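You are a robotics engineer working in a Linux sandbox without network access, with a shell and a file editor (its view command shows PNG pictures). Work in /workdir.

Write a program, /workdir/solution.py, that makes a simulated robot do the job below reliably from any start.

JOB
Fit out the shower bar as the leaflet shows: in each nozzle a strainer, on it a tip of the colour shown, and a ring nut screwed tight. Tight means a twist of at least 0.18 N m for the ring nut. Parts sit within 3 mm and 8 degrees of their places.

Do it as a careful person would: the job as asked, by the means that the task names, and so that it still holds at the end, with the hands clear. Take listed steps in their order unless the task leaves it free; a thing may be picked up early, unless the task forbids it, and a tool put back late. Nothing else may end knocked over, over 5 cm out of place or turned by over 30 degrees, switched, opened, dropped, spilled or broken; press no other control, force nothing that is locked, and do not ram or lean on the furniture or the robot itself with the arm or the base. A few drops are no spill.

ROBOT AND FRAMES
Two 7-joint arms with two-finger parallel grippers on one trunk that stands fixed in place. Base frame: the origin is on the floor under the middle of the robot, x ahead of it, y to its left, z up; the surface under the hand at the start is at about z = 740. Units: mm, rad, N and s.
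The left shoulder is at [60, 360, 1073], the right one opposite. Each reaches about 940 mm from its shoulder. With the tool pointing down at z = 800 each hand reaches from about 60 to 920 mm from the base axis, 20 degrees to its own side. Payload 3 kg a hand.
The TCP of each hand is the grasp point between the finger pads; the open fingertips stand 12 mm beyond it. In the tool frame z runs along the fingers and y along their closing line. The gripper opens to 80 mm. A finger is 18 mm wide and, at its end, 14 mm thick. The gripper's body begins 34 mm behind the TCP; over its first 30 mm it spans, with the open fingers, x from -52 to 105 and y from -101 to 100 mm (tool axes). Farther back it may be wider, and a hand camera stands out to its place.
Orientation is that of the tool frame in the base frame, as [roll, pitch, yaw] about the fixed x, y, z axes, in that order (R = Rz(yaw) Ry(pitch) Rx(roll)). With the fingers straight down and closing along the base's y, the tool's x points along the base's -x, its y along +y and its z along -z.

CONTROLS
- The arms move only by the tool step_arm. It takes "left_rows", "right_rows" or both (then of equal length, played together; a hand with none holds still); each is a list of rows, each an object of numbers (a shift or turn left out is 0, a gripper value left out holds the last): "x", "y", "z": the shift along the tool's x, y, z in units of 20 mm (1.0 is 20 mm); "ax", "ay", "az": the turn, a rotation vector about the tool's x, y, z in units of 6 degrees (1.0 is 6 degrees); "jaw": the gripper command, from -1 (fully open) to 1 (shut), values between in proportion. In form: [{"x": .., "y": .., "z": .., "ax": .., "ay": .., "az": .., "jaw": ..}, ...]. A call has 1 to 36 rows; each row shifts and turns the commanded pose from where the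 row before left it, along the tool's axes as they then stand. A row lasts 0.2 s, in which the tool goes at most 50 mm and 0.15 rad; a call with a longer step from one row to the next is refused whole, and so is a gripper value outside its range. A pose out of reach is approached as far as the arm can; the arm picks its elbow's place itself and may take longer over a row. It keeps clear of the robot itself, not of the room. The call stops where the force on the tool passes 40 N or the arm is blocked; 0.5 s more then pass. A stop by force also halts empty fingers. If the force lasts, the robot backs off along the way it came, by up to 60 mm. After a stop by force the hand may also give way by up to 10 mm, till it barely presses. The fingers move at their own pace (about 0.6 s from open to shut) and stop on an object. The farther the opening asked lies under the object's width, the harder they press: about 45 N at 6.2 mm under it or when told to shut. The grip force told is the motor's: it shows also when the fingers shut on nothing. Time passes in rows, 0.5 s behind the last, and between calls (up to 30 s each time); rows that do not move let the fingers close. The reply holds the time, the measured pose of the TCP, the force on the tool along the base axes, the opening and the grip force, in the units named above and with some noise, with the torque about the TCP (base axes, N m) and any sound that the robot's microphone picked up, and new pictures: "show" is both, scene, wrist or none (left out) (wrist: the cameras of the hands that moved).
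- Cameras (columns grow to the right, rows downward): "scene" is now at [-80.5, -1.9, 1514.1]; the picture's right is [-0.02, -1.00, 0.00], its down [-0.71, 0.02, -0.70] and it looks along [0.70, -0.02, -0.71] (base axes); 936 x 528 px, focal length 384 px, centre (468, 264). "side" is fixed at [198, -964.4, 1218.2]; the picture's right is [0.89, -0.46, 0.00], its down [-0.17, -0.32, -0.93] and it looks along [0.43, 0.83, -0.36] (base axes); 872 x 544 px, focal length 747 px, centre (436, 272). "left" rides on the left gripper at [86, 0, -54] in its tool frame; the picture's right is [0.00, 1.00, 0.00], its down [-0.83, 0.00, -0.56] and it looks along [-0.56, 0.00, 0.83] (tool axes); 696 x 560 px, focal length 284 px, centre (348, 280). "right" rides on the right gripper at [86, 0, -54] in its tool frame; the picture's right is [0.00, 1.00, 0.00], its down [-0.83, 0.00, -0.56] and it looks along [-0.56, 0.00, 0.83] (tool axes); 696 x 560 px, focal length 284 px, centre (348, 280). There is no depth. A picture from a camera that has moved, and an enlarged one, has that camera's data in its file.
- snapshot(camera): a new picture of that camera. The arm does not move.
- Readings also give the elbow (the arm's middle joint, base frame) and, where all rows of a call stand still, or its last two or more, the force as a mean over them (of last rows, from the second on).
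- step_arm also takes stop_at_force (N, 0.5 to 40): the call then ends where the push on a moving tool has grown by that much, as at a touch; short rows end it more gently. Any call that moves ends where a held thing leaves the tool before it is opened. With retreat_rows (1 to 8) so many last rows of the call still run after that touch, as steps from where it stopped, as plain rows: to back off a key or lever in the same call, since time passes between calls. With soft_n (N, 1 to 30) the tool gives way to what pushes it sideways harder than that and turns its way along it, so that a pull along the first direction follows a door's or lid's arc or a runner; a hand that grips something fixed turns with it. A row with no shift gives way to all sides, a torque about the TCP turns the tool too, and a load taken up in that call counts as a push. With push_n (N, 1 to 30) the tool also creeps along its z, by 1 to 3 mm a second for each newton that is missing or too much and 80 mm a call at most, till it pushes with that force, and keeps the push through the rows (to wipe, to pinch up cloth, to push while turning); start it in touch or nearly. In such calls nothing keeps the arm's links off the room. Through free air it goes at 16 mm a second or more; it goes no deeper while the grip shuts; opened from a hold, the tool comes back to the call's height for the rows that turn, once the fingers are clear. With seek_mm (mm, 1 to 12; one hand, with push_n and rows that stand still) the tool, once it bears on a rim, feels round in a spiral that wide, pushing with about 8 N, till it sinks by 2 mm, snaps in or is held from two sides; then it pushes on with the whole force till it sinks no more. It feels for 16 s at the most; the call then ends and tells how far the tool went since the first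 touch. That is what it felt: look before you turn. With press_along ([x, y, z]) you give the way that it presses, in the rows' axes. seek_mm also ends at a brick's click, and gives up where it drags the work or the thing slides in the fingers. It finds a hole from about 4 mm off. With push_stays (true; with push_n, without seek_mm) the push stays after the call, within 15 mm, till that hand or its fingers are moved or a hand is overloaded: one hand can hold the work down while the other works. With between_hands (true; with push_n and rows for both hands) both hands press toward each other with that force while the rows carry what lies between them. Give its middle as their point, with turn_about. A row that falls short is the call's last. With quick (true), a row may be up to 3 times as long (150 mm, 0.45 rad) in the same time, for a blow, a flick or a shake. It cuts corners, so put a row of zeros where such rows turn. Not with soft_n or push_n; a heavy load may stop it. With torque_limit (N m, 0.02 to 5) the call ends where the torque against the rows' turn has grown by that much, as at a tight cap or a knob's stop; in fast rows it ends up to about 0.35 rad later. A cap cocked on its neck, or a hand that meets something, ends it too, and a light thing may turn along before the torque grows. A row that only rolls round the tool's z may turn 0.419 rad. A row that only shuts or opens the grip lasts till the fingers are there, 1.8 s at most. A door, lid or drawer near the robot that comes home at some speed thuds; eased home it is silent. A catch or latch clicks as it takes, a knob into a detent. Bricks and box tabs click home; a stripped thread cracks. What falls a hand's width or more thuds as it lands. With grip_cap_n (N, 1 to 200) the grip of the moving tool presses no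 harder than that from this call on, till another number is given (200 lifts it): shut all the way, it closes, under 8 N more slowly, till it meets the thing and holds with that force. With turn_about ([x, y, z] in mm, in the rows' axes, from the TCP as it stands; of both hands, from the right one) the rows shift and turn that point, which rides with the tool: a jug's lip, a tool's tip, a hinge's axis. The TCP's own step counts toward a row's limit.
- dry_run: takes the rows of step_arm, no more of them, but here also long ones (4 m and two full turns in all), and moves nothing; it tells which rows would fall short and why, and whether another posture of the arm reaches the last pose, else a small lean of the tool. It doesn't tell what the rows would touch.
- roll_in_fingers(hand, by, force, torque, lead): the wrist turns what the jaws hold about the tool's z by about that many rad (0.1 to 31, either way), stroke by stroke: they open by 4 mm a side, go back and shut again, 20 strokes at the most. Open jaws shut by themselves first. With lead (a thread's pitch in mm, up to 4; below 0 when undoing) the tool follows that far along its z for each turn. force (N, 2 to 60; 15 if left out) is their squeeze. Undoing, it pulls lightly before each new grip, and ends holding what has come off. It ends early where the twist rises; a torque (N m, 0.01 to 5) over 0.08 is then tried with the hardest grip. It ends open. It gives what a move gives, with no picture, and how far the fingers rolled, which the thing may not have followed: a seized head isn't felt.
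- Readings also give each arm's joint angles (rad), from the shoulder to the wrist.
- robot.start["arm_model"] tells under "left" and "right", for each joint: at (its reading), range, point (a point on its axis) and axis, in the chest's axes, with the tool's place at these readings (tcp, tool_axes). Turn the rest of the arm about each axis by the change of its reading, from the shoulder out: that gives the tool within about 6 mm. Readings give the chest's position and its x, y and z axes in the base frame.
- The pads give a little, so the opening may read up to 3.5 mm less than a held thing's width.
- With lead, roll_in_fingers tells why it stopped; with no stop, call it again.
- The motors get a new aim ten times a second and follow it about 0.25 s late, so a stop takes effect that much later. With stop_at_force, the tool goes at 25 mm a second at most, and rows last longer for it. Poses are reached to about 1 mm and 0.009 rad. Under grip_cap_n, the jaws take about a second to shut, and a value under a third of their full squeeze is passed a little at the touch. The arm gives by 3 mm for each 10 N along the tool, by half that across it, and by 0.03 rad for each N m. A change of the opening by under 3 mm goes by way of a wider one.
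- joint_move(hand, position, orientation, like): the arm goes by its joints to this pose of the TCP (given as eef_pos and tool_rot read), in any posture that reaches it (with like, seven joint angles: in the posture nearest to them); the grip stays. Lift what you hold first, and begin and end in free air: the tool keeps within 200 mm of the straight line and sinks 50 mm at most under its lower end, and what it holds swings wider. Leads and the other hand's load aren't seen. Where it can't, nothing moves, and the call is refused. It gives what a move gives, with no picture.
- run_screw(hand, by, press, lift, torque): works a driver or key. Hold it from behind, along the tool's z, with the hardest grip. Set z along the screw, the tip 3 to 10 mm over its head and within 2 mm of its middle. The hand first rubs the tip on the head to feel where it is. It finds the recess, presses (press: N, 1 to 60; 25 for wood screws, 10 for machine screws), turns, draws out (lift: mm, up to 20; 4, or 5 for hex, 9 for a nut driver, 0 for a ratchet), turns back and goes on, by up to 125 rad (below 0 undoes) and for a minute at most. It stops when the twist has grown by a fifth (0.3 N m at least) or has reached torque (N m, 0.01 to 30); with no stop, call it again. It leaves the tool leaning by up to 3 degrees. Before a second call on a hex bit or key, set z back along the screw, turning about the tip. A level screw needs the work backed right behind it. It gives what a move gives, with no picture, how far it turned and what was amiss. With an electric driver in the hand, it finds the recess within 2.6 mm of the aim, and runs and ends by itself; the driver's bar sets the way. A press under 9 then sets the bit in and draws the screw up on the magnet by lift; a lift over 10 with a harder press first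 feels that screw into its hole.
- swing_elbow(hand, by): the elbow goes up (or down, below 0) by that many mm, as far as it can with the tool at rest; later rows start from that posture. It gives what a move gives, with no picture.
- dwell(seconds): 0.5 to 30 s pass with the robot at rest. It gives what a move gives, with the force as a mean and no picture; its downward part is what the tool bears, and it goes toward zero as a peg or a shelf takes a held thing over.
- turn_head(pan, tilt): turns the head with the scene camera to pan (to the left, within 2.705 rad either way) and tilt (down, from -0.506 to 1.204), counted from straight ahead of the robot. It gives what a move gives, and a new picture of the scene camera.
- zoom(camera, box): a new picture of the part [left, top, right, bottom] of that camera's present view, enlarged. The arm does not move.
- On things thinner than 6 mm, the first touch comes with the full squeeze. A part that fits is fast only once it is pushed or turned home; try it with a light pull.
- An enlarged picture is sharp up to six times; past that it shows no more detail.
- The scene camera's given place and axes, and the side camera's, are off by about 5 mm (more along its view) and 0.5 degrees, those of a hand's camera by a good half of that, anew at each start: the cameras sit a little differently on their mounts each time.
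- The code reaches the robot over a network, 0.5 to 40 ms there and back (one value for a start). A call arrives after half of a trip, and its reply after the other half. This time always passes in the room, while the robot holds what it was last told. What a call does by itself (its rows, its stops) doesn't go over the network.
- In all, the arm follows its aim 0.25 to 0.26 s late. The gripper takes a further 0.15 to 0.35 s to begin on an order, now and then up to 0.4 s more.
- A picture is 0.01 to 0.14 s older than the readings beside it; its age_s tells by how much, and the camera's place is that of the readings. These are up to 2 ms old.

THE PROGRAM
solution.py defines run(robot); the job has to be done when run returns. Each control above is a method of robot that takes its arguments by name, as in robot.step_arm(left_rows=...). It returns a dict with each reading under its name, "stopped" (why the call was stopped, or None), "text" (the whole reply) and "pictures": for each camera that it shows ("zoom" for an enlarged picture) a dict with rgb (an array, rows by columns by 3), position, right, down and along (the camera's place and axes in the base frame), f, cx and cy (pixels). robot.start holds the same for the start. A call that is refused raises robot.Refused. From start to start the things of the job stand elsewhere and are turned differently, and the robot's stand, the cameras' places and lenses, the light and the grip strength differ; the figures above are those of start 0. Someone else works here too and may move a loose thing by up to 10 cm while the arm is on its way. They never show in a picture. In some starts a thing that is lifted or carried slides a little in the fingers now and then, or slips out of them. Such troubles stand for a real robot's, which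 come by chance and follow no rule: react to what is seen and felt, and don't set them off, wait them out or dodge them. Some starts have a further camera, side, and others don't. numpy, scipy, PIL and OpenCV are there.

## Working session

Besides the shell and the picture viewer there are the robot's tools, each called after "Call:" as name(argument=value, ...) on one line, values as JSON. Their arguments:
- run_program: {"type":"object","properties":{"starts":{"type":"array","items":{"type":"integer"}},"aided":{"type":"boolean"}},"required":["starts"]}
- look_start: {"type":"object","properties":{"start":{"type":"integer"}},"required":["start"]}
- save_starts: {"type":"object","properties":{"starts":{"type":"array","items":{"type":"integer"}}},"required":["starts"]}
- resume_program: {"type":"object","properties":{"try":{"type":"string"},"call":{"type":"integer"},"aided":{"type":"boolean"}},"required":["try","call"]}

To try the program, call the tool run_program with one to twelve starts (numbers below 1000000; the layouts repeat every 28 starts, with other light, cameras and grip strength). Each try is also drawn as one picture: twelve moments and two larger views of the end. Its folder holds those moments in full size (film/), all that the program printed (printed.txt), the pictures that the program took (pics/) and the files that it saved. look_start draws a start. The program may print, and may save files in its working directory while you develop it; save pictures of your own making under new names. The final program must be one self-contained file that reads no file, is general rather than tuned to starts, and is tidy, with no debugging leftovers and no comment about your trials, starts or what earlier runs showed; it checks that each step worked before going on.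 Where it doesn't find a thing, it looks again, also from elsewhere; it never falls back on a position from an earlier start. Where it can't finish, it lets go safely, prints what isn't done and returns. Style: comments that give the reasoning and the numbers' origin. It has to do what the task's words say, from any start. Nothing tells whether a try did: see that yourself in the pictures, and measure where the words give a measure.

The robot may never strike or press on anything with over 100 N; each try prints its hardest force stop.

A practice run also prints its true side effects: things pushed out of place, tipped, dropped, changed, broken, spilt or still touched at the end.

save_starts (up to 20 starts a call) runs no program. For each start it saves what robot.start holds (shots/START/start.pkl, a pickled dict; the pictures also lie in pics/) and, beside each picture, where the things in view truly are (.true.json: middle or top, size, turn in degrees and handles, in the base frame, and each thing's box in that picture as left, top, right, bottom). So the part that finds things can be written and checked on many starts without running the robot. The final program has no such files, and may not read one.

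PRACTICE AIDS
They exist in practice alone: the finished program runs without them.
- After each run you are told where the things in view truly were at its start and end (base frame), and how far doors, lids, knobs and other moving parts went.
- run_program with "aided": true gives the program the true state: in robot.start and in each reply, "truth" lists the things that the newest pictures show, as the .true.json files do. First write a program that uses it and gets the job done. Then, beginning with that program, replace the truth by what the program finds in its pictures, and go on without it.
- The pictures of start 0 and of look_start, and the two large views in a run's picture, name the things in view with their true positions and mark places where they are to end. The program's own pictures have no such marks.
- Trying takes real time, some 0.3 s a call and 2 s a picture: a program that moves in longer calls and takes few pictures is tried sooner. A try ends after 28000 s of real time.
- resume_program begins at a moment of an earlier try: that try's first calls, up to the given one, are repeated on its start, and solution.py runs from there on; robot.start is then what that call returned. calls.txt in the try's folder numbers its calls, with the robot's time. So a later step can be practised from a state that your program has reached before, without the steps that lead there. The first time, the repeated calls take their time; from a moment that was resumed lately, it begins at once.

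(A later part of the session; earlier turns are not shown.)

```bash
cd /workdir; grep -h DRAGX runs/047_start*/log.txt | cut -c14-330
```

```text
 red 4 lean 0 0 0 z0.2 F[-0.8  1.8  4.5] | lag[ 0 -1] t0 z-0.1 Fz [4] Fxy [ 1.1 -0.8] | lag[1 0] t0 z0.2 Fz [4] Fxy [ 0.5 -0.8] | lag[0 0] t0 z-0.1 Fz [6] Fxy [-1.4 -0.4] | lag[ 0 -1] t0 z-0.1 Fz [3] Fxy [ 0.1 -1. ]
 red 4 lean 0 6.5 10 z0.1 F[-1.  -0.5  4.5] | lag[0 0] t0 z0.3 Fz [5] Fxy [0.7 0.1] | lag[1 1] t0 z-0.0 Fz [2] Fxy [0.1 0.3] | lag[1 1] t0 z0.1 Fz [4] Fxy [-0.7  2. ] | lag[0 0] t0 z0.1 Fz [4] Fxy [0.1 1.2]
 red 4 lean 7 9 0 z-0.2 F[-1.4 -0.7  4.7] | lag[0 0] t0 z0.1 Fz [5] Fxy [-0.9 -1.5] | lag[0 0] t0 z-0.1 Fz [4] Fxy [-0.2 -0.9] | lag[0 0] t0 z-0.1 Fz [5] Fxy [-0.4 -2.1] | lag[0 0] t0 z-0.1 Fz [4] Fxy [ 0.2 -1.5]
 red 4 lean 14 9 0 z-0.2 F[-0.9 -0.1  3.2] | lag[0 0] t0 z-0.2 Fz [4] Fxy [ 0.  -1.3] | lag[0 0] t0 z0.0 Fz [5] Fxy [ 0.6 -1.3] | lag[1 0] t0 z-0.2 Fz [3] Fxy [-0.1 -0.7] | lag[0 0] t0 z-0.1 Fz [2] Fxy [ 0.1 -0.4]
 red 4 lean 14 13.5 0 z-0.2 F[-1.1 -0.6  3.6] | lag[1 2] t0 z-0.2 Fz [3] Fxy [-0.1 -0.2] | lag[1 2] t0 z-0.2 Fz [3] Fxy [-0.2  0.3] | lag[1 2] t0 z-0.1 Fz [5] Fxy [-0.7  1.1] | lag[1 2] t0 z-0.3 Fz [4] Fxy [-0.1  0.1]
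 red 4 lean 14 11.5 10 z-0.1 F[-0.6 -0.5  5.1] | lag[0 0] t0 z-0.3 Fz [4] Fxy [-0.2 -1.2] | lag[0 0] t0 z-0.1 Fz [3] Fxy [ 0.2 -1.1] | lag[0 0] t0 z-0.2 Fz [5] Fxy [-0.7 -0.9] | lag[0 0] t0 z-0.3 Fz [3] Fxy [-0.9 -1.1]
 red 4 lean -14 11.5 0 z-0.1 F[-0.5 -0.8  0.9] | lag[0 2] t0 z0.1 Fz [3] Fxy [-0.3  1.3] | lag[0 2] t0 z-0.3 Fz [4] Fxy [0.7 0.6] | lag[0 2] t0 z-0.4 Fz [4] Fxy [1.1 0.9] | lag[0 2] t0 z-0.2 Fz [4] Fxy [0.1 1.6]
 red 4 lean 21 9 0 z-0.0 F[-1.7 -0.4  3.1] | lag[0 1] t0 z-0.3 Fz [4] Fxy [-0.2 -1. ] | lag[0 1] t0 z-0.3 Fz [4] Fxy [-1.1 -1. ] | lag[0 1] t0 z-0.3 Fz [2] Fxy [ 0.5 -0.2] | lag[0 1] t0 z-0.2 Fz [4] Fxy [0.8 0.1]
 red 4 lean 28 9 0 z-0.3 F[-0.3  0.4  0. ] | lag[0 2] t0 z-0.3 Fz [4] Fxy [-0.4 -0.2] | lag[2 1] t0 z-0.2 Fz [5] Fxy [-0.4  1.4] | lag[1 1] t0 z-0.4 Fz [4] Fxy [-0.1  1.3] | lag[1 1] t0 z-0.5 Fz [6] Fxy [-1.3  1. ]
 black 5 lean 0 0 0 z0.6 F[-0.9  0.1  5. ] | lag[ 0 -7] t0 z0.7 Fz [7] Fxy [-0.3 -2.3] | lag[  0 -12] t0 z0.7 Fz [6] Fxy [-1.  -2.2] | lag[  0 -17] t0 z0.6 Fz [4] Fxy [-1.4 -0.7] | lag[  0 -20] t0 z0.5 Fz [5] Fxy [ 0.  -1.3]
 black 5 lean 0 6.5 10 z0.5 F[-1.   0.   3.3] | lag[2 2] t0 z0.7 Fz [5] Fxy [0.1 1.6] | lag[2 2] t0 z0.4 Fz [5] Fxy [0.6 1.5] | lag[2 4] t0 z0.6 Fz [6] Fxy [0.6 1.5] | lag[2 4] t0 z0.5 Fz [6] Fxy [-0.3  1.8]
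 black 5 lean 7 9 0 z0.3 F[-0.2 -1.3  0.9] | lag[ 2 -2] t0 z0.3 Fz [4] Fxy [-0.8 -1.1] | lag[ 2 -3] t0 z0.2 Fz [4] Fxy [-0.2 -1.5] | lag[ 2 -4] t0 z0.2 Fz [5] Fxy [-0.5 -2.2] | lag[ 2 -4] t0 z0.2 Fz [6] Fxy [-0.6 -1.1]
 black 5 lean 7 13.5 0 z0.3 F[-0.5  0.   4.7] | lag[3 4] t0 z0.3 Fz [5] Fxy [-0.4  1.5] | lag[5 6] t0 z0.1 Fz [6] Fxy [0.  1.4] | lag[5 6] t0 z0.2 Fz [5] Fxy [0.7 1.5] | lag[4 6] t0 z0.3 Fz [5] Fxy [-1.4  1.1]
 black 5 lean 14 9 0 z0.1 F[-1.  -0.1  3.5] | lag[ 0 -3] t0 z0.2 Fz [7] Fxy [-1.5 -1.1] | lag[ 1 -5] t0 z0.2 Fz [3] Fxy [-1.  -0.3] | lag[ 1 -5] t1 z0.3 Fz [5] Fxy [-0.2 -1.8] | lag[ 2 -6] t1 z0.1 Fz [4] Fxy [-0.4 -2.5]
 black 5 lean 14 13.5 0 z0.2 F[-0.4  0.9  3.2] | lag[1 1] t0 z0.2 Fz [7] Fxy [-1.3  2.3] | lag[4 3] t0 z0.0 Fz [7] Fxy [0.4 1.5] | lag[5 4] t0 z-0.2 Fz [5] Fxy [-0.2 -0.2] | lag[4 4] t0 z0.1 Fz [4] Fxy [0.  1.3]
 black 5 lean 14 11.5 10 z0.4 F[ 0.  -0.1  3.1] | lag[ 1 -2] t0 z0.2 Fz [5] Fxy [ 0.1 -1.8] | lag[ 2 -6] t0 z0.1 Fz [3] Fxy [ 0.6 -0.2] | lag[  2 -11] t0 z0.2 Fz [4] Fxy [-0.3 -1. ] | lag[  3 -15] t0 z0.1 Fz [6] Fxy [-1.6 -1.3]
 black 5 lean -14 11.5 0 z0.1 F[-1.3 -0.5  3.1] | lag[1 6] t0 z0.4 Fz [5] Fxy [0.8 1.5] | lag[2 7] t0 z0.2 Fz [5] Fxy [0.4 1.7] | lag[3 8] t0 z0.4 Fz [6] Fxy [-0.2  1.7] | lag[ 3 10] t1 z0.4 Fz [5] Fxy [0.2 2.5]
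 black 5 lean 21 9 0 z0.1 F[-0.9  0.6  4.3] | lag[ 0 -2] t0 z0.1 Fz [5] Fxy [ 0.5 -1.4] | lag[ 1 -4] t0 z0.1 Fz [4] Fxy [-0.3 -1.4] | lag[ 1 -5] t2 z-0.2 Fz [6] Fxy [-0.4 -1.4] | lag[ 2 -6] t2 z-0.0 Fz [5] Fxy [-1.  -0.4]
 black 5 lean 28 9 0 z0.3 F[-0.4 -0.4  3.1] | lag[2 2] t0 z-0.1 Fz [5] Fxy [0.5 0.9] | lag[3 4] t0 z-0.1 Fz [4] Fxy [0.8 1.4] | lag[2 6] t0 z0.1 Fz [3] Fxy [-0.8  1.4] | lag[4 6] t0 z0.1 Fz [4] Fxy [0.  0.9]
 red 7 lean 0 0 0 z0.4 F[-0.5  0.5  0.9] | lag[0 1] t0 z0.6 Fz [8] Fxy [-1.4 -2.4] | lag[0 1] t0 z0.5 Fz [5] Fxy [ 1.  -1.7] | lag[0 1] t0 z0.6 Fz [8] Fxy [-0.9 -2.7] | lag[0 1] t0 z0.6 Fz [8] Fxy [ 1.  -2.3]
 red 7 lean 0 6.5 10 z0.6 F[-0.7 -0.8  4.4] | lag[0 1] t0 z0.5 Fz [8] Fxy [-0.7  2.2] | lag[0 1] t0 z0.6 Fz [6] Fxy [0.1 1.3] | lag[0 1] t0 z0.4 Fz [6] Fxy [1.2 1.2] | lag[0 1] t0 z0.3 Fz [8] Fxy [-0.5  1.9]
 red 7 lean 7 9 0 z0.6 F[-1.5  0.   4.1] | lag[1 0] t0 z0.3 Fz [7] Fxy [ 0. -1.] | lag[ 1 -1] t0 z0.5 Fz [7] Fxy [ 0.2 -1.8] | lag[ 2 -1] t0 z0.6 Fz [7] Fxy [-0.2 -1.9] | lag[ 1 -1] t0 z0.5 Fz [7] Fxy [-0.8 -1.9]
 red 7 lean 7 13.5 0 z0.4 F[-0.3  0.7  3.3] | lag[0 0] t0 z0.4 Fz [7] Fxy [-0.2  1.6] | lag[0 0] t0 z0.4 Fz [6] Fxy [0.1 2.9] | lag[0 0] t0 z0.3 Fz [7] Fxy [-0.6  2.4] | lag[-1  0] t0 z0.4 Fz [6] Fxy [0.1 1.6]
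 red 7 lean 14 9 0 z0.3 F[-0.3 -0.3  3. ] | lag[0 0] t0 z0.2 Fz [6] Fxy [ 0.1 -2.1] | lag[0 0] t0 z0.3 Fz [8] Fxy [-1.1 -1.8] | lag[1 0] t0 z0.4 Fz [6] Fxy [ 2.1 -2.5] | lag[0 0] t0 z0.2 Fz [6] Fxy [-0.2 -2. ]
 red 7 lean 14 13.5 0 z0.4 F[-0.2 -0.2  4.8] | lag[0 0] t0 z0.2 Fz [8] Fxy [0.9 2.1] | lag[0 0] t0 z0.3 Fz [6] Fxy [0.7 1.6] | lag[0 0] t0 z0.4 Fz [6] Fxy [0.2 1.7] | lag[0 0] t0 z0.4 Fz [6] Fxy [0.3 1.4]
 red 7 lean 14 11.5 10 z0.2 F[-1.1  1.3  4.5] | lag[0 0] t0 z0.2 Fz [7] Fxy [-0.7 -2.5] | lag[0 0] t0 z0.3 Fz [6] Fxy [-0.7 -2. ] | lag[0 0] t0 z0.3 Fz [6] Fxy [-0.5 -2.5] | lag[0 0] t0 z0.1 Fz [8] Fxy [ 0.  -1.9]
 red 7 lean -14 11.5 0 z0.6 F[0.5 0.5 1.1] | lag[ 0 -1] t0 z0.3 Fz [7] Fxy [0.1 1.7] | lag[0 0] t0 z0.2 Fz [6] Fxy [-0.1  1.7] | lag[0 0] t0 z0.3 Fz [8] Fxy [-0.2  3. ] | lag[0 0] t0 z0.2 Fz [6] Fxy [-0.2  2.1]
 red 7 lean 21 9 0 z0.4 F[-0.3  0.2  3.3] | lag[ 0 -1] t0 z0.2 Fz [7] Fxy [ 0.7 -2.3] | lag[0 0] t0 z0.2 Fz [5] Fxy [ 0.5 -1.9] | lag[0 0] t0 z0.1 Fz [8] Fxy [ 0.  -2.5] | lag[0 0] t0 z0.2 Fz [7] Fxy [ 0.7 -1.8]
 red 7 lean 28 9 0 z0.2 F[-0.7  0.6  1.6] | lag[0 1] t0 z0.2 Fz [7] Fxy [0.4 2. ] | lag[0 1] t0 z0.2 Fz [7] Fxy [0.9 1.6] | lag[0 1] t0 z0.1 Fz [7] Fxy [1.3 2.5] | lag[0 1] t0 z0.1 Fz [8] Fxy [-0.3  3.1]
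```

```bash
cd /workdir && ls && wc -l src/*.py && cat src/70_job.py
```

```text
exp
lib0.py
old
pics
runs
shots
solution.py
src
start0
tmp
tools
    81 src/10_base.py
   115 src/15_parts.py
   273 src/20_vision.py
   303 src/30_arm.py
   237 src/40_bench.py
   193 src/50_moves.py
   349 src/60_plan.py
   118 src/65_nut.py
   437 src/70_job.py
  2106 total


# ---------------------------------------------------------------------------------------------
# The job
# ---------------------------------------------------------------------------------------------

# The leaflet's steps 2 to 6: which parts go on which nozzles, and as which layer.
LEAFLET = [('green', (0, 1, 2, 3, 4), 0), ('red', (0, 4), 1), ('yellow', (1, 3), 1), ('blue', (2,), 1),
           ('black', (0, 1, 2, 3, 4), 2)]
NAME = {'green': 'strainer', 'red': 'red tip', 'yellow': 'yellow tip', 'blue': 'blue tip', 'black': 'ring nut'}
EXAMINED = 0.2                           # mm of doubt left after a close look from two sides
SQUEEZE = 20                             # N: firm, and the pads do not yet tip a part over their edge
GENTLE = 6                               # N: a part that is squeezed out of a poor grip does not shoot away
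# Stopped no higher than this over its seat, a part is past the edge of what it goes into or onto.
ENTERED = {STRAINER: 14.0, TIP: 3.2, NUT: 2.6}
PUSH = 8.0                               # N: enough for a chamfer to draw the hand a mm aside


class Job:

    def __init__(self, robot):
        self.robot = robot
        self.crew = Crew(robot)
        self.bench = self.crew.bench
        self.planner = Planner(self.crew)
        self.tight = {}                  # for each nut that is screwed down, whether it is tight
        self.held = self.carrier = None  # the part in the fingers (tool frame), and the arm that has it
        self.last_at = np.array([600.0, 0.0, BENCH_Z])       # where to look first for a missing part
        self.lost = 0                    # how many parts the last search left missing

    # --- what is left to do ---

    def open_nozzles(self, colour):
        return [i for c, nozzles, layer in LEAFLET if c == colour
                for i in nozzles if len(self.bench.stacks[i]) <= layer]

    def colour_due(self):
        return next(colour for colour, _, _ in LEAFLET if self.open_nozzles(colour))

    def at_hand(self, colour):
        return [part for part in self.bench.loose if part.colour == colour]

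    def missing(self):
        """A colour for each part that is needed and not known to be anywhere."""
        return [colour for colour in SHAPE for _ in self.open_nozzles(colour)[len(self.at_hand(colour)):]]

    def is_short(self):
        """Is a search called for? What one has not turned up waits till the work can go no further without it."""
        return len(self.missing()) > self.lost or not self.at_hand(self.colour_due())

    def left_to_do(self):
        return ([f'no {NAME[colour]} on nozzle {i + 1}' for colour in SHAPE for i in self.open_nozzles(colour)]
                + [f'nut {i + 1} is not tight' for i, stack in enumerate(self.bench.stacks)
                   if len(stack) == 3 and not self.tight.get(i)])

    def run(self):
        try:
            self.crew.get_bearings()
            # Fifteen parts and five nuts to turn make 20 steps; the rest is for mishaps.
            for _ in range(90):
                if len(self.tight) == 5:
                    break
                try:
                    self.step()
                except Trouble as trouble:
                    print(trouble)
                    self.free_hands()
        except Exception as reason:      # whatever ends the work, the hands are freed and taken away
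            print('Stopping:', reason)
        self.stand_back()
        print('Not done (nozzles from the right): ' + ', '.join(self.left_to_do()) if self.left_to_do()
              else 'The shower bar is fitted out.')

    def step(self):
        for index, stack in enumerate(self.bench.stacks):
            if len(stack) == 3 and index not in self.tight:
                return self.screw(index)
        if self.is_short():
            return self.search()
        awkward = [part for part in self.bench.loose if self.is_awkward(part)]
        for part in awkward:             # every mm counts there
            if part.doubt > 1:
                return self.examine(part)
        move = self.next_move(awkward)
        if move.drag is not None:
            self.drag(move)
        elif self.fetch(move):
            self.put_down() if move.nozzle is None else self.fit(move)

    def is_awkward(self, part):
        """Has it fallen, or will no plain grip do for it once the nozzles are filled?"""
        fitted = [Block(self.bench.nozzle(i).foot, 0, (0, 0), NOZZLE_Z + height, radius)
                  for i in range(5) for height, radius in ((31, 9), (21, 19))]          # tips and nuts
        return part.tilt > STANDING or not self.planner.can_pick(part, self.bench.fixed_blocks() + fitted)

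    def next_move(self, awkward):
        # Awkward parts are brought into the open first, while the bar is still low.
        for part in awkward:
            if move := self.planner.into_the_open(part):
                return move
        # Like parts go to the nozzles in their order from right to left, which spares hand-overs.
        colour = self.colour_due()
        nozzles = self.open_nozzles(colour)
        parts = sorted(self.at_hand(colour), key=lambda p: p.doubt)[:len(nozzles)]
        parts.sort(key=lambda p: p.foot[1])
        moves = [self.planner.direct(part, index) for part, index in zip(parts, nozzles)]
        best = min(moves, key=lambda move: move.cost + 0.5 * self.crew.is_parked(move.arm))
        # Going by way of the bench helps only a part that is not yet standing free.
        hemmed_in = [p for p in parts if p not in awkward and not self.stands_free(p)] if best.cost > 8 else []
        best = min([best] + [self.planner.relay(part) for part in hemmed_in], key=lambda move: move.cost)
        if best.arm:
            return best
        for part in hemmed_in:
            if move := self.planner.into_the_open(part):
                return move
        raise GiveUp(f'no hand can get at a {NAME[colour]}')

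    def stands_free(self, part):
        blocks = self.bench.blocks([part])
        return part.tilt < STANDING and all(
            self.planner.pick(arm, part, 0.0, blocks)[0] < 1 and self.planner.pick(arm, part, -21 * DEG, blocks)[0] < 4
            for arm in self.crew.arms)

    # --- finding parts ---

    def search(self):
        """Look over the bench, from near the last trouble outwards, till no part is missing:
        first facing the bar, then along it from either side."""
        self.bench.ghosts.clear()
        points = [self.bench.bar.point(x, y) for x in (-330, -170, -10) for y in (-450, -150, 150, 450)]
        points = [at_height(self.last_at, BENCH_Z)] + sorted(points, key=lambda point: length(point - self.last_at))
        for turned, point in product((0, 80, -80), points):
            arm = self.crew.nearest_arm(point)
            if self.crew.hover(arm, point, 260, turned * DEG):
                self.bench.update(arm.look())
            if not self.is_short():
                break
        self.lost = len(self.missing())
        if self.is_short():
            raise GiveUp('nowhere to be seen: ' + ', '.join(NAME[colour] for colour in self.missing()))

    def examine(self, part):
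        """Look closely from two sides at a part that is not as expected, and note how it lies."""
        arm = self.crew.nearest_arm(part.foot)
        for sides in ((-45, 45), (-100, 0), (0, 100)):
            views, patches = [], []
            for turned in sides:
                self.crew.hover(arm, part.core, 100, turned * DEG, -7 * DEG)
                view = arm.look(part.core, 48)
                scale, expected = view.camera.scale(part.core), view.camera.project(part.core)
                found = [(length(pixels_of(patch).mean(0) - expected) / scale, patch)
                         for patch in view.patches(part.colour, self.bench.blind(view, part.colour))
                         if patch.sum() > (0.8 * part.shape.radius * scale) ** 2]
                views.append(view)
                patches += [min(found, key=lambda entry: entry[0])[1]] if found else []
            fits = [fit_part(views, part, (3, 3, 3, 0.1, 0.1, 0.1), 5)]
            fits += [any_pose(views, patches, part.colour)] if len(patches) == 2 else []
            seen, support = max(fits, key=lambda fit: fit[1])
            if support > SEEN - 0.03 and self.bench.has_room(seen.middle):
                part.take_pose(seen)
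                part.doubt = EXAMINED
                self.bench.loose = [p for p in self.bench.loose
                                    if p.colour != part.colour or length(p.core - part.core) > 14]
                if not self.accept(part):
                    self.bench.loose.append(part)
                return
            if not patches:
                break
        self.bench.loose.remove(part)
        self.bench.ghosts.append(part)

    def accept(self, part):
        """Count the part as fitted if it sits where one like it belongs, however it got there.
        The limits are a little inside the 3 mm and 8 degrees that the job allows."""
        index = self.bench.nozzle_under(part)
        if index is None or (part.colour, len(self.bench.stacks[index])) not in [
                (colour, layer) for colour, nozzles, layer in LEAFLET if index in nozzles]:
            return False
        seat = self.bench.nozzle(index).foot + SEAT[part.shape] * UP
        if length(part.foot - seat) > 2.8 or part.tilt > 6 * DEG:
            return False
        self.bench.stacks[index].append(Part(part.colour, at_height(part.foot, seat[2]), UP))
        return True

    # --- handling parts ---

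    def fetch(self, move):
        """Pick the part up. Returns False if it is not as the plan took it to be."""
        arm, part, skin = move.arm, move.part, hand_skin(move.opening)
        self.last_at, planned = part.foot, part.copy()

        def follow_part():
            """The planned grip, shifted to where the part is now, if it can still be had."""
            pose = move.pick.shifted((part.middle - planned.middle) * LEVEL)
            gap, was = (clearance(p, skin, self.bench.blocks([part])) for p in (pose, move.pick))
            free = gap > min(SAFE_GAP, was) - 1 and arm.spare_reach(pose) > LEAST_REACH - 1
            return pose if free and part.axis @ planned.axis > 0.98 else None

        # Someone may have moved it, or set another part beside it: a wide look from above first.
        self.reach(arm, self.crew.lifted(move.pick, skin), move.pick, opening=move.opening)
        self.bench.update(arm.look())
        if part not in self.bench.loose or not follow_part():
            return False
        self.reach(arm, follow_part().shifted(40 * UP), move.pick, straight=True)
        view = arm.look(part.middle, 32)
        seen, support = fit_part([view], part, (4, 4, 0.15, 0.005, 0.005, 0.2), 6)
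        if part.shape is NUT and part.tilt < STANDING:       # upside down, it has the same outline
            flipped = Part(part.colour, seen.foot + NUT.height * seen.axis, -seen.axis)
            support *= support > fit_part([view], flipped, (1, 1, 0.15, 0, 0, 0), 2)[1]
        # From this pose the bar may hide the part; then what was seen from elsewhere has to do.
        if part.doubt > EXAMINED or (support > SEEN and length(seen.middle - part.middle) > 1.5):
            if support < SEEN:
                self.examine(part)
                return False
            part.take_pose(seen)
        pick = follow_part()
        if not pick:
            return False

        self.reach(arm, pick.shifted(30 * UP), move.pick, straight=True)
        arm.settle(pick.shifted(30 * UP))
        tight = clearance(pick, skin, self.bench.blocks([part])) < 5 or purchase(part, pick) < 6
        # After a touch near the end of the way, the pads may still have enough of the part.
        if not arm.feel(-30 * UP, 2 if tight else 30):
            arm.settle(pick)
        if arm.reply['stopped'] or length(arm.force) > 2:
            arm.ease_off(pick)
        if purchase(part, arm.pose) > 1:
            for squeeze in (GENTLE, SQUEEZE) if tight else (SQUEEZE,):
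                arm.grip(0, squeeze)

        def leave_it(reason):
            part.doubt = 5.0
            self.planner.failed.append((arm, pick))
            arm.grip(move.opening)
            return Trouble(f'the {NAME[part.colour]} {reason}')

        if not 10 < arm.opening < opening_for(part, pick.yaw, 1.3):
            raise leave_it('is not between the fingers')
        # While the part still rests on the bench its height is known, so one picture tells just
        # how it sits in the fingers.
        view = arm.look(part.middle, 32)
        seen, support = fit_part([view], part, (1.5, 1.5, 0.15, 0.02, 0.02, 0.15), 3)
        way_out = self.bench.way_out(part)
        if (way_out.any() and arm.slide(way_out + UP, 2, stop_at_force=12)) or arm.slide(20 * UP, 5, stop_at_force=12):
            raise leave_it('does not come up')
        if arm.opening < 10:
            raise leave_it('has slipped out')
        self.held, self.carrier = in_hand(seen if support > SEEN else part, view.hand_tcp, view.hand_axes), arm
        self.bench.loose.remove(part)
        return True

    def drag(self, move):
        """Press on the part's top with 3 to 6 N, draw it along, and see where it has got to."""
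        arm, part = move.arm, move.part
        if part.doubt <= 1:
            self.last_at, part.doubt = part.foot, 5.0
            self.reach(arm, self.crew.lifted(move.pick, hand_skin(80)), move.pick, opening=0)
            arm.grip(0, SQUEEZE)
            self.planner.failed.append((arm, move.pick))
            self.reach(arm, move.pick.shifted(20 * UP), move.pick, straight=True)
            arm.settle(move.pick.shifted(20 * UP))
            pose = move.pick
            if not arm.feel(-16 * UP, 4) and arm.feel(-8 * UP, 1):
                arm.feel(move.drag, 3, limit=12)
                pose = arm.pose
                part.foot = part.foot + (pose.tcp - move.pick.tcp) * LEVEL
            arm.ease_off(pose)
            arm.slide(30 * UP, 5)
        self.examine(part)

    def reach(self, arm, pose, plan, straight=False, **options):
        """Go to a pose of a plan. A plan is given up after one knock, or two poses not reached."""
        try:
            self.crew.check(arm, pose, arm.follow([pose], 25)) if straight else self.crew.travel(arm, pose, **options)
        except Trouble:
            stop = arm.reply['stopped']
            self.planner.failed += [(arm, plan)] * (2 if is_knock(stop) else 0 if stop else 1)
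            raise

    def carry(self, pose, plan):
        skin = np.concatenate([hand_skin(round(self.carrier.opening)), self.held.hoops(self.held.shape.section, 12)])
        self.reach(self.carrier, pose, plan, skin=skin)

    def check_grip(self, view):
        """Bring the held part's pose up to date. If it slips, it sinks or pivots between the pads.
        Returns False if the picture does not show it about where it was."""
        hand = turn(self.carrier.pose.yaw * UP)
        seen, support = fit_part([view], held_at(self.held, view.hand_tcp, view.hand_axes),
                                 (0.3, 0.3, 2.5, 0.01, 0.06, 0), 6, hand, view.hand_tcp - 5 * UP)
        if support > SEEN:
            self.held = in_hand(seen, view.hand_tcp, view.hand_axes)
        return support > SEEN

    def let_go(self):
        """Open and rise straight off the part. Returns it as it was left."""
        arm = self.carrier
        part = held_at(self.held, arm.tcp, arm.axes)
        self.held = None
        arm.grip(arm.opening + 14)
        arm.slide(40 * UP, 10)
        return part

    def put_down(self):
        """Stand the held part on a free spot, or lay it there."""
        arm = self.carrier
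        for final in (False, True):      # planned anew after a look at how it hangs now
            spots = self.planner.free_spots(arm.tcp) if not final else [spot]
            put = self.planner.set_down(arm, self.held, arm.pose, spots, self.bench.blocks())[1]
            if put is None:
                raise GiveUp('no room to put a part down')
            spot = at_height(put.carry(self.held.middle), BENCH_Z)
            if not final or abs(put.yaw - arm.pose.yaw) + abs(put.lean - arm.pose.lean) > 8 * DEG:
                self.carry(put.shifted(25 * UP), put)
            if not final:
                self.check_grip(arm.look(held_at(self.held, arm.tcp, arm.axes).middle, 32))
        self.reach(arm, put.shifted(25 * UP), put, straight=True)
        arm.settle(put.shifted(25 * UP))
        if not arm.slide(-18 * UP, 3, stop_at_force=4):
            arm.slide(-8 * UP, 1, stop_at_force=2.5)
        part = self.let_go()
        if part.tilt < RIGHTS_ITSELF[part.shape] + 5 * DEG:
            part = Part(part.colour, at_height(part.foot, BENCH_Z), UP)
        part.doubt = 5.0
        self.last_at = part.foot
        self.bench.loose.append(part)

    def fit(self, move):
        """Put the held part on its nozzle, and see that it sits."""
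        arm, index, shape = move.arm, move.nozzle, move.part.shape
        nozzle, stack = self.bench.nozzle(index), self.bench.stacks[index]
        below = stack[-1] if stack else nozzle
        mouth = below.foot[2] + below.shape.height           # where the part's foot first can touch
        seat = NOZZLE_Z + SEAT[shape]

        def over(point, z):
            """The pose that holds the part upright with its foot there."""
            pose = Pose(np.zeros(3), move.put.yaw, righting_lean(self.held))
            return pose.shifted(at_height(point, z) - pose.carry(self.held.foot))

        self.carry(over(below.foot, mouth + 30), move.put)
        # The arm strays by about as much as a tip has play, so a second go at the same aim often
        # does it; then the aim is varied, most of all along the line of sight.
        for ahead, aside in ((0, 0), (0, 0), (1, 0), (-1, 0), (0, 0.8), (0, -0.8), (2, 0), (-2, 0)):
            view = arm.look(at_height(below.foot, mouth + 22), 44)
            if not self.check_grip(view) or abs(righting_lean(self.held) - move.put.lean) > 8 * DEG:
                raise Trouble(f'the {NAME[move.part.colour]} is no longer in the fingers as it was')
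            seen, support = fit_part([view], below, (1, 1, 0.1, 0.01, 0.01, 0), 3, above=showing(below))
            if support < SEEN - 0.05 and stack:
                self.bench.loose.append(stack.pop())
                raise Trouble(f'the {NAME[below.colour]} on nozzle {index + 1} is out of its place')
            target = seen.foot + seen.axis * seen.shape.height if support > SEEN - 0.05 else below.foot
            if shape is NUT:             # it has to pass over both, and can push the tip along
                target = (target + nozzle.foot) / 2
            # Held part and target come from one picture; only their difference is used.
            target = target + arm.tcp - view.hand_tcp + turn(move.put.yaw * UP) @ [ahead, aside, 0]
            self.reach(arm, over(target, mouth + 3), move.put, straight=True)
            arm.settle(over(target, mouth + 3))
            depth = arm.tcp[2] - over(target, seat + RELEASE[shape]).tcp[2]
            stop = arm.slide(-depth * UP, 1, stop_at_force=PUSH)
            if arm.opening < 10:
                raise Trouble(f'the {NAME[move.part.colour]} has dropped')
            if not stop or arm.tcp[2] < over(target, seat + ENTERED[shape]).tcp[2]:
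                break
            self.reach(arm, over(target, mouth + 30), move.put, straight=True)
        else:
            raise Trouble(f'the {NAME[move.part.colour]} does not go onto nozzle {index + 1}')

        self.let_go()
        part = Part(move.part.colour, at_height(target, seat), UP)
        self.last_at = part.foot
        view = arm.look(part.middle, 32)
        seen, support = fit_part([view], part, (0.7, 0.7, 0.7, 0.03, 0.03, 0), 5, above=showing(part))
        if not (support > SEEN and self.accept(seen)):
            self.bench.loose.append(part)
            self.examine(part)

    def screw(self, index):
        """Run the nut down with a light grip, tighten it with a firm one, and see that it is home."""
        stack, turner = self.bench.stacks[index], NutTurner(self, index)
        turner.look_from_above()
        for attempt in range(8):
            if attempt:
                turner.clear_snag()
            turner.run_down()
            turner.look_from_above()
            if turner.is_tight or not turner.is_down():
                break
        if not turner.is_down():         # cocked, or never caught by the thread: to be put on anew
            turner.undo()
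            self.bench.loose.append(stack.pop())
            raise Trouble(f'nut {index + 1} did not screw home')
        stack[2], self.tight[index] = turner.home, turner.is_tight

    # --- when something has gone wrong ---

    def free_hands(self):
        """Put down what is still held, and give what has fallen time to come to rest."""
        for _ in range(3):
            if self.held:
                self.carrier.note(self.robot.dwell(seconds=1.5))
                if self.carrier.opening < 10:
                    self.held, self.last_at = None, self.carrier.tcp
                    self.robot.dwell(seconds=2.0)
            if not self.held:
                break
            try:
                self.put_down()
            except Trouble as trouble:
                print(trouble)
        if self.held:
            raise GiveUp('a part cannot be put down')
        for arm in self.crew.arms:
            if arm.opening < 40 and arm.reply[arm.side + '_grip_force'] > 3:
                arm.grip(arm.opening + 14)

    def lower_held(self):
        """The last resort: lower what is still held onto whatever is below, and let go at the touch."""
        if self.held:
            self.carrier.slide((BENCH_Z - self.carrier.tcp[2]) * UP, 5, stop_at_force=3)
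            self.let_go()

    def stand_back(self):
        for action in (self.free_hands, self.lower_held, *(partial(self.crew.park, arm) for arm in self.crew.arms)):
            try:
                action()
            except (Trouble, GiveUp, self.robot.Refused) as reason:
                print('While standing back:', reason)


def showing(part):
    """From what height a fitted part shows: a strainer's basket is down in the nozzle."""
    return 20.0 if part.shape is STRAINER else -1.0


def run(robot):
    Job(robot).run()
```

```bash
cd /workdir && cat src/60_plan.py
```

```text
# ---------------------------------------------------------------------------------------------
# Choosing grips
# ---------------------------------------------------------------------------------------------

# The TCP's height over a standing part's foot: the pads then hold the strainer's collar, the
# tip's body clear of its flange, and the nut's upper half.
GRIP_STANDING = {STRAINER: 33.0, TIP: 20.0, NUT: 22.0}
# The same along a fallen part, far enough from the foot for the fingers to clear the bench once
# the part has been stood up.
GRIP_FALLEN = {STRAINER: 28.0, TIP: 16.0, NUT: 19.0}
# Let go at a smaller tilt than this, a part drops back onto its foot (about half its tipping angle).
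RIGHTS_ITSELF = {STRAINER: 5 * DEG, TIP: 27 * DEG, NUT: 25 * DEG}
STANDING = 12 * DEG
SCREW_OPENING = 47
# The arm strays from its path by about 1 mm, at worst by 2.5. Where nothing else will do, a gap
# within that is tried too: the hand then feels its way down and stops at a touch.
SAFE_GAP = 2.5
# At full stretch the arm strays by 15 mm and more, so some reach is always kept in hand.
SAFE_REACH, LEAST_REACH = 10, 5
AS_IT_IS = 45.0                          # a cost above that of any move that turns a fallen part
LEANS = [0.0] + [sign * a * DEG for a in range(7, 57, 7) for sign in (-1, 1)]


@dataclass
class Move:
    """Pick a part up, and fit it on a nozzle or (with none given) stand it on a free spot; or else
    drag it along the bench by the given shift."""
    cost: float
    arm: Arm
    part: Part
    pick: Pose
    opening: float
    put: Pose = None
    nozzle: int = None
    drag: np.ndarray = None


def in_hand(part, tcp, axes):
    """The part in the tool frame."""
    return Part(part.colour, (part.foot - tcp) @ axes, part.axis @ axes)


def held_at(held, tcp, axes):
    return held.moved(tcp, axes)


def righting_lean(held):
    """The lean of the hand at which the held part stands upright."""
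    return -math.atan2(held.axis[0], -held.axis[2])


def opening_for(part, yaw, play):
    return round(np.ptp(part.hoops(part.shape.section) @ heading(yaw + math.pi / 2)) + 2 * play)


def fingertips(lean):
    """How far they reach below the TCP."""
    return 12 * math.cos(lean) + 9.5 * abs(math.sin(lean))


def headroom(pose, skin):
    """How far the hand is off the bench."""
    return pose.tcp[2] + (skin @ pose.axes[2]).min() - BENCH_Z


def purchase(part, pose):
    """How many mm of the part's flank lie between the pads (18 x 18 mm), well in from their edges."""
    (_, low), (_, high) = part.shape.flanks[-1]
    line = (part.foot + np.outer(np.arange(low + 0.5, high), part.axis) - pose.tcp) @ pose.axes
    return float((np.clip(8 - abs(line[:, 0]), 0, 1) * np.clip(9.5 - abs(line[:, 2] - 1), 0, 1)).sum())


class Planner:
    """Looks for poses that the arm reaches and that keep the whole hand clear of everything.

    Costs are in rough units of "awkwardness": ten degrees of lean cost 1, a stop on the bench on
    the way costs 7, and a gap under 9 mm costs the more the narrower it is.
    """

    def __init__(self, crew):
        self.crew, self.bench = crew, crew.bench
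        self.failed = []                 # (arm, pose) that looked possible and were not

    def has_failed(self, arm, pose):
        """One failure may have been bad luck."""
        return sum(length(pose.tcp - p.tcp) / 5 + 100 * math.hypot(pose.yaw - p.yaw, pose.lean - p.lean) < 12
                   for a, p in self.failed if a is arm) > 1

    def cost(self, arm, pose, opening, blocks):
        skin = hand_skin(opening)
        if self.crew.spare_room(arm, pose) < SAFE_REACH or headroom(pose, skin) < 1.9 or self.has_failed(arm, pose):
            return math.inf
        gap = clearance(pose, skin, blocks)
        return math.inf if gap < SAFE_GAP else abs(pose.lean) / (10 * DEG) + 0.15 * shortfall(gap, 9) ** 2

    def tight_cost(self, arm, pose, opening, blocks):
        """For where the safe margins cannot be had: the cost, and by how much even the least are missed."""
        skin = hand_skin(opening)
        gap, reach = clearance(pose, skin, blocks), self.crew.spare_room(arm, pose)
        return (abs(pose.lean) / (10 * DEG) + 0.15 * shortfall(gap, 9) ** 2 + 2 * shortfall(gap, SAFE_GAP) ** 2
                + 0.2 * shortfall(reach, SAFE_REACH) ** 2,
                shortfall(gap, 0) + shortfall(reach, LEAST_REACH) + shortfall(headroom(pose, skin), 1.9)
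                + self.has_failed(arm, pose))

    def stance(self, arm, pose_at, yaws, opening, blocks):
        """The cheapest of the poses at these yaws, which come in order of preference."""
        best = math.inf, None
        for rank, yaw in enumerate(yaws):
            pose = pose_at(yaw)
            if 0.04 * rank + abs(pose.lean) / (10 * DEG) < best[0]:
                cost = 0.04 * rank + self.cost(arm, pose, opening, blocks)
                best = (cost, pose) if cost < best[0] else best
        return best

    def all_yaws(self, arm, point, best=None):
        """Every 15 degrees from square to the bar, by their distance from the arm's own direction."""
        best = arm.azimuth(point) if best is None else best
        yaws = [wrap(self.bench.bar.angle + a * DEG, arm.middle_yaw(point)) for a in range(0, 360, 15)]
        return sorted(yaws, key=lambda yaw: abs(yaw - best))

    def grip_pose(self, part, yaw, lean):
        """The fingertips stay 2 mm over the bench, or over the rim of a nozzle that the part is in."""
        along = (GRIP_STANDING if part.tilt < STANDING else GRIP_FALLEN)[part.shape]
        tcp = part.foot + along * part.axis
        closing = heading(yaw + math.pi / 2)
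        tcp = tcp + closing * ((part.middle - tcp) @ closing)
        floor = NOZZLE_Z if self.bench.nozzle_under(part) is not None else BENCH_Z
        return Pose(at_height(tcp, max(tcp[2], floor + 2 + fingertips(lean))), yaw, lean)

    def pick(self, arm, part, lean, blocks, yaws=None):
        """(cost, pose, opening). Where room is short, the fingers open less wide."""
        best = math.inf, None, None
        for extra, play in ((0.0, 7), (1.5, 4)):
            for group in [self.all_yaws(arm, part.foot)] if yaws is None else [[yaw] for yaw in yaws]:
                if extra < best[0]:
                    opening = opening_for(part, group[0], play)
                    cost, pose = self.stance(arm, lambda yaw: self.grip_pose(part, yaw, lean), group, opening, blocks)
                    best = (cost + extra, pose, opening) if cost + extra < best[0] else best
        return best

    def tight_pick(self, arm, part, blocks):
        """Like pick, for a part against the bar or at the end of the arm's reach: yaw and lean are
        free, and the pads may take it by its top and near their edge. Taken askew, neither across
        nor end to end, a lying part is apt to be squeezed out."""
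        def pose_at(q):
            yaw, lean, ahead, up = q
            return self.grip_pose(part, yaw * DEG, lean * DEG).shifted(ahead * heading(yaw * DEG) + abs(up) * UP)

        def weigh(q):
            pose = pose_at(q)
            cost, missed = self.tight_cost(arm, pose, opening_for(part, pose.yaw, 4), blocks)
            hold, endwise = purchase(part, pose), (part.axis @ pose.axes[:, 1]) ** 2
            return (cost + 0.25 * shortfall(hold, 8) ** 2 + 60 * endwise * (1 - endwise) + 0.02 * (q[2:] @ q[2:]),
                    missed + shortfall(hold, 2.5))

        def strain(q):
            return np.dot(weigh(q), (1, 20))

        seeds = [min(np.array(list(product([yaw / DEG], range(-40, 41, 10), (-4, 4), [3]))), key=strain)
                 for yaw in self.all_yaws(arm, part.foot)]
        best = math.inf, None, None
        for seed in sorted(seeds, key=strain)[:5]:
            for size in (6, -3, 1.5):
                seed = minimize(strain, seed, method='Nelder-Mead', options={
                    'initial_simplex': seed + size * np.eye(5, 4, -1), 'maxfev': 120, 'xatol': 0.2, 'fatol': 0.1}).x
            cost, missed = weigh(seed)
            if missed < 0.1 and cost < best[0]:
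                best = cost, pose_at(seed), opening_for(part, seed[0] * DEG, 4)
        return best

    def can_pick(self, part, blocks, leans=LEANS[:7]):
        return any(self.pick(arm, part, lean, blocks)[0] < 5 for lean in leans for arm in self.crew.arms)

    def direct(self, part, index):
        """From where it stands straight onto the nozzle. The hand may turn about the vertical on
        the way, but has to keep its lean for the part to stay upright."""
        best = Move(math.inf, None, part, None, 0)
        if part.tilt > STANDING:
            return best
        tcp = self.bench.nozzle(index).foot + (SEAT[part.shape] + GRIP_STANDING[part.shape] + RELEASE[part.shape]) * UP
        at_part, at_nozzle = self.bench.blocks([part]), self.bench.blocks_round(index, [part])
        for lean in LEANS[:11]:
            for arm in self.crew.arms:
                if 2 * abs(lean) / (10 * DEG) >= best.cost:
                    return best
                put_cost, put = self.stance(arm, lambda yaw: Pose(tcp, yaw, lean), self.all_yaws(arm, tcp),
                                            opening_for(part, 0, 6), at_nozzle)
                if put_cost < best.cost:
                    cost, pick, opening = self.pick(arm, part, lean, at_part)
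                    cost += put_cost + length(tcp - arm.shoulder) / 1000
                    if cost < best.cost:
                        best = Move(cost, arm, part, pick, opening, put, index)
        return best

    def free_spots(self, near, but=()):
        """Three places, well apart, that both hands reach upright; the roomiest first."""
        blocks, spots, chosen = self.bench.blocks(but), [], []
        for x in range(430, 680, 30):
            for y in range(-240, 241, 30):
                spot = np.array([x, y, BENCH_Z + 5])
                if all(self.crew.spare_room(arm, Pose(spot, arm.azimuth(spot))) > SAFE_REACH for arm in self.crew.arms):
                    room = min(block.clearance(spot[None]) for block in blocks)
                    spots.append((min(room, 120) - 0.04 * length(spot - near), room, at_height(spot, BENCH_Z)))
        for _, room, spot in sorted(spots, key=lambda entry: -entry[0]):
            if room > 30 and all(length(spot - other) > 55 for other in chosen):
                chosen.append(spot)
        return chosen[:3]

    def set_down(self, arm, held, pose, spots, blocks):
        """(cost, pose) that stands the held part on the bench, for a hand now at `pose`. Where the
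        hand cannot lean that far, the part is laid on its side, to be stood up with a new grip.
        Failing that too, it is put down as it is: in the open there is a wider choice of grips."""
        hoops, upright = held.hoops(held.shape.section), righting_lean(held)
        options = []                     # (extra cost, lean)
        if abs(held.axis[1]) < math.sin(15 * DEG):
            for short in np.arange(0, RIGHTS_ITSELF[held.shape], 2 * DEG):
                options.append((short / (3 * DEG), upright - math.copysign(short, upright)))
            flat = upright - math.copysign(90 * DEG, upright)
            options += [(15 + short / (5 * DEG), flat - math.copysign(short, flat))
                        for short in np.arange(0, 26, 5) * DEG]
        else:                            # held end to end or askew, it cannot be stood up
            options.append((15.0, pose.lean))
        options += [(AS_IT_IS, pose.lean), (AS_IT_IS + 7, 0.0)]

        def easiest_yaw(spot, lean):
            """A lying part is best taken up again if its top points away from the robot, and
            fingers that point back at the robot leave the wrist the most play."""
            x, y, z = tool_axes(0, lean) @ held.axis
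            if abs(z) < 0.7:
                return wrap(arm.azimuth(spot) - math.atan2(y, x), arm.middle_yaw(spot))
            if abs(lean) < 22 * DEG or abs(lean - pose.lean) < 10 * DEG:
                return pose.yaw
            return arm.azimuth(spot) - (lean > 0) * arm.sign * math.pi

        best = math.inf, None
        for (extra, lean), spot in product(options, spots):
            # Where the fingertips would meet the bench first, the part has to drop the rest.
            up = tool_axes(0, lean)[2]
            touch = -(hoops @ up).min()
            height = max(touch, 2 - (hand_skin(56) @ up).min())
            extra += (height - touch) ** 2

            def pose_at(yaw):
                return Pose(at_height(spot - tool_axes(yaw, lean) @ held.middle, BENCH_Z + height), yaw, lean)
            if abs(lean) < 65 * DEG and extra + abs(lean) / (10 * DEG) < best[0]:
                cost, put = self.stance(arm, pose_at, self.all_yaws(arm, spot, easiest_yaw(spot, lean)), 56, blocks)
                best = (cost + extra, put) if cost + extra < best[0] else best
        return best

    def relay(self, part, anyhow=False):
        """To a free spot, where either hand can take it afresh; a fallen part is stood up on the
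        way. For that the fingers close across it, and the hand then tips over by the part's tilt.
        Unless told `anyhow`, a part that has no plain grip at all is left alone."""
        best = Move(math.inf, None, part, None, 0)
        blocks, spots = self.bench.blocks([part]), self.free_spots(part.foot, [part])
        arms = [arm for arm in self.crew.arms if length(part.middle - arm.shoulder) < 965]

        def consider(arm, cost, pick, opening):
            nonlocal best
            cost += 7 + length(part.foot - arm.shoulder) / 1000
            if cost < best.cost:
                cost += self.set_down(arm, in_hand(part, pick.tcp, pick.axes), pick, spots, blocks)[0]
                best = Move(cost, arm, part, pick, opening) if cost < best.cost else best

        lying = STANDING < part.tilt < math.pi - STANDING
        bearing = math.atan2(part.axis[1], part.axis[0])
        for lean in np.arange(-52, 29, 4) * DEG if part.tilt > STANDING else LEANS[:13]:
            for arm in arms:
                yaws = [wrap(bearing + k * math.pi, arm.middle_yaw(part.foot)) for k in (0, 1)]
                for choice in ([yaw] for yaw in yaws) if lying else [None]:
                    if 7 + abs(lean) / (10 * DEG) < best.cost:
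                        consider(arm, *self.pick(arm, part, lean, blocks, choice))
        if (best.arm or anyhow) and best.cost > (11 if part.tilt < STANDING else AS_IT_IS + 15):
            for arm in arms:
                consider(arm, *self.tight_pick(arm, part, blocks))
        return best

    def presses(self, part, lean, blocks):
        """Moves that set the shut fingers, 18 x 28 mm at their end, on the part's top; the best first.
        Leant, they bear on it with their lower edge, which has to be within 5 mm of its middle."""
        top, moves = at_height(part.middle, BENCH_Z + part.shape.height), []
        middle = 9 * np.sign(lean) * np.array([1, 0, 0])
        offsets = list(product((0, -3.5, 2.5, 4.5) if lean else (0, -6.5, 6.5), (0, -10, 10), [0]))
        for arm in self.crew.arms:
            for (rank, yaw), offset in product(enumerate(self.all_yaws(arm, top)), offsets):
                tcp = top - tool_axes(yaw, lean) @ (middle + math.copysign(1, lean) * np.array(offset) + 12 * UP)
                pose = Pose(at_height(tcp, top[2] + fingertips(lean)), yaw, lean)
                if self.crew.spare_room(arm, pose) > LEAST_REACH:
                    cost, missed = self.tight_cost(arm, pose, 0, blocks)
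                    moves += [] if missed else [Move(cost + 0.04 * rank + 0.3 * length(offset), arm, part, pose, 0)]
        return sorted(moves, key=lambda move: move.cost)

    def drag(self, part):
        """Along the bench, under the fingertips, to where it can be gripped. Only a tip or a nut
        that stands can be moved so: a strainer would topple, and a lying part rear up and jam."""
        best = Move(math.inf, None, part, None, 0)
        if part.shape is STRAINER or math.sin(part.tilt) > 0.1 or abs(part.lowest - BENCH_Z) > 3:
            return best
        blocks, body = self.bench.blocks([part]), part.hoops(part.shape.section)

        def room(shift):
            return np.array([block.clearance(body + shift) for block in blocks])

        @cache
        def frees(way):
            """The part may not come any closer to what it is close to already."""
            return (all((room(s * np.array(way)) > least).all() for s in shares)
                    and self.can_pick(part.moved(np.array(way)), blocks, LEANS[:11]))

        def is_clear(move, way):
            costs = (self.tight_cost(move.arm, move.pick.shifted(s * way), 0, blocks) for s in shares[::-1])
            return all(cost < move.cost + 3 and not missed for cost, missed in costs)

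        least, shares = np.minimum(room(0), 2) - 0.3, np.linspace(0.1, 1, 10)
        ways = [heading(self.bench.bar.angle + a * DEG) * far for a in range(0, 360, 15) for far in (30, 60, 90, 120)]
        ways.sort(key=lambda way: 0.3 * length(way) - room(way).min())
        for lean in sorted(np.arange(-14, 15) * 3.5 * DEG, key=abs):
            for move in self.presses(part, lean, blocks)[:6] if abs(lean) / (10 * DEG) + 6 < best.cost else ():
                for way in ways if move.cost < best.cost else ():
                    if is_clear(move, way) and frees(tuple(way)):
                        best, move.drag = move, way
                        break
        return best

    def into_the_open(self, part):
        """The least risky move that frees the part, or takes a neighbour out of its way."""
        near = [part] + [p for p in self.bench.loose if 0 < length(p.middle - part.middle) < 60]
        moves = (plan(p) for plan in (self.relay, self.drag, partial(self.relay, anyhow=True)) for p in near)
        return next((move for move in moves if move.arm), None)

    def strokes(self, index):
        """(arm, pose at the start of a stroke, its angle) for screwing: the longest clockwise
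        stroke to be had, with the hand upright if it can be."""
        tcp = self.bench.nozzle(index).foot + (NUT_TIGHT + GRIP_STANDING[NUT]) * UP
        blocks, skin = self.bench.blocks_round(index), hand_skin(SCREW_OPENING)
        best, step = (0.0, None), 7 * DEG
        for lean in LEANS[:11]:
            for arm in sorted(self.crew.arms, key=lambda arm: length(tcp - arm.shoulder)):
                worth, run = 1 / (1 + abs(lean) / (30 * DEG)), 0
                for yaw in arm.middle_yaw(tcp) + np.arange(-20, 21) * step if 40 * worth > best[0] else ():
                    pose = Pose(tcp, yaw, lean)
                    free = (self.crew.spare_room(arm, pose) > LEAST_REACH + 1 and not self.has_failed(arm, pose)
                            and clearance(pose, skin, blocks) > SAFE_GAP + 1)
                    run = run + 1 if free else 0
                    if run > 3 and (run - 1) * worth > best[0]:
                        best = (run - 1) * worth, (arm, pose, (run - 1) * step)
        return best[1]
```

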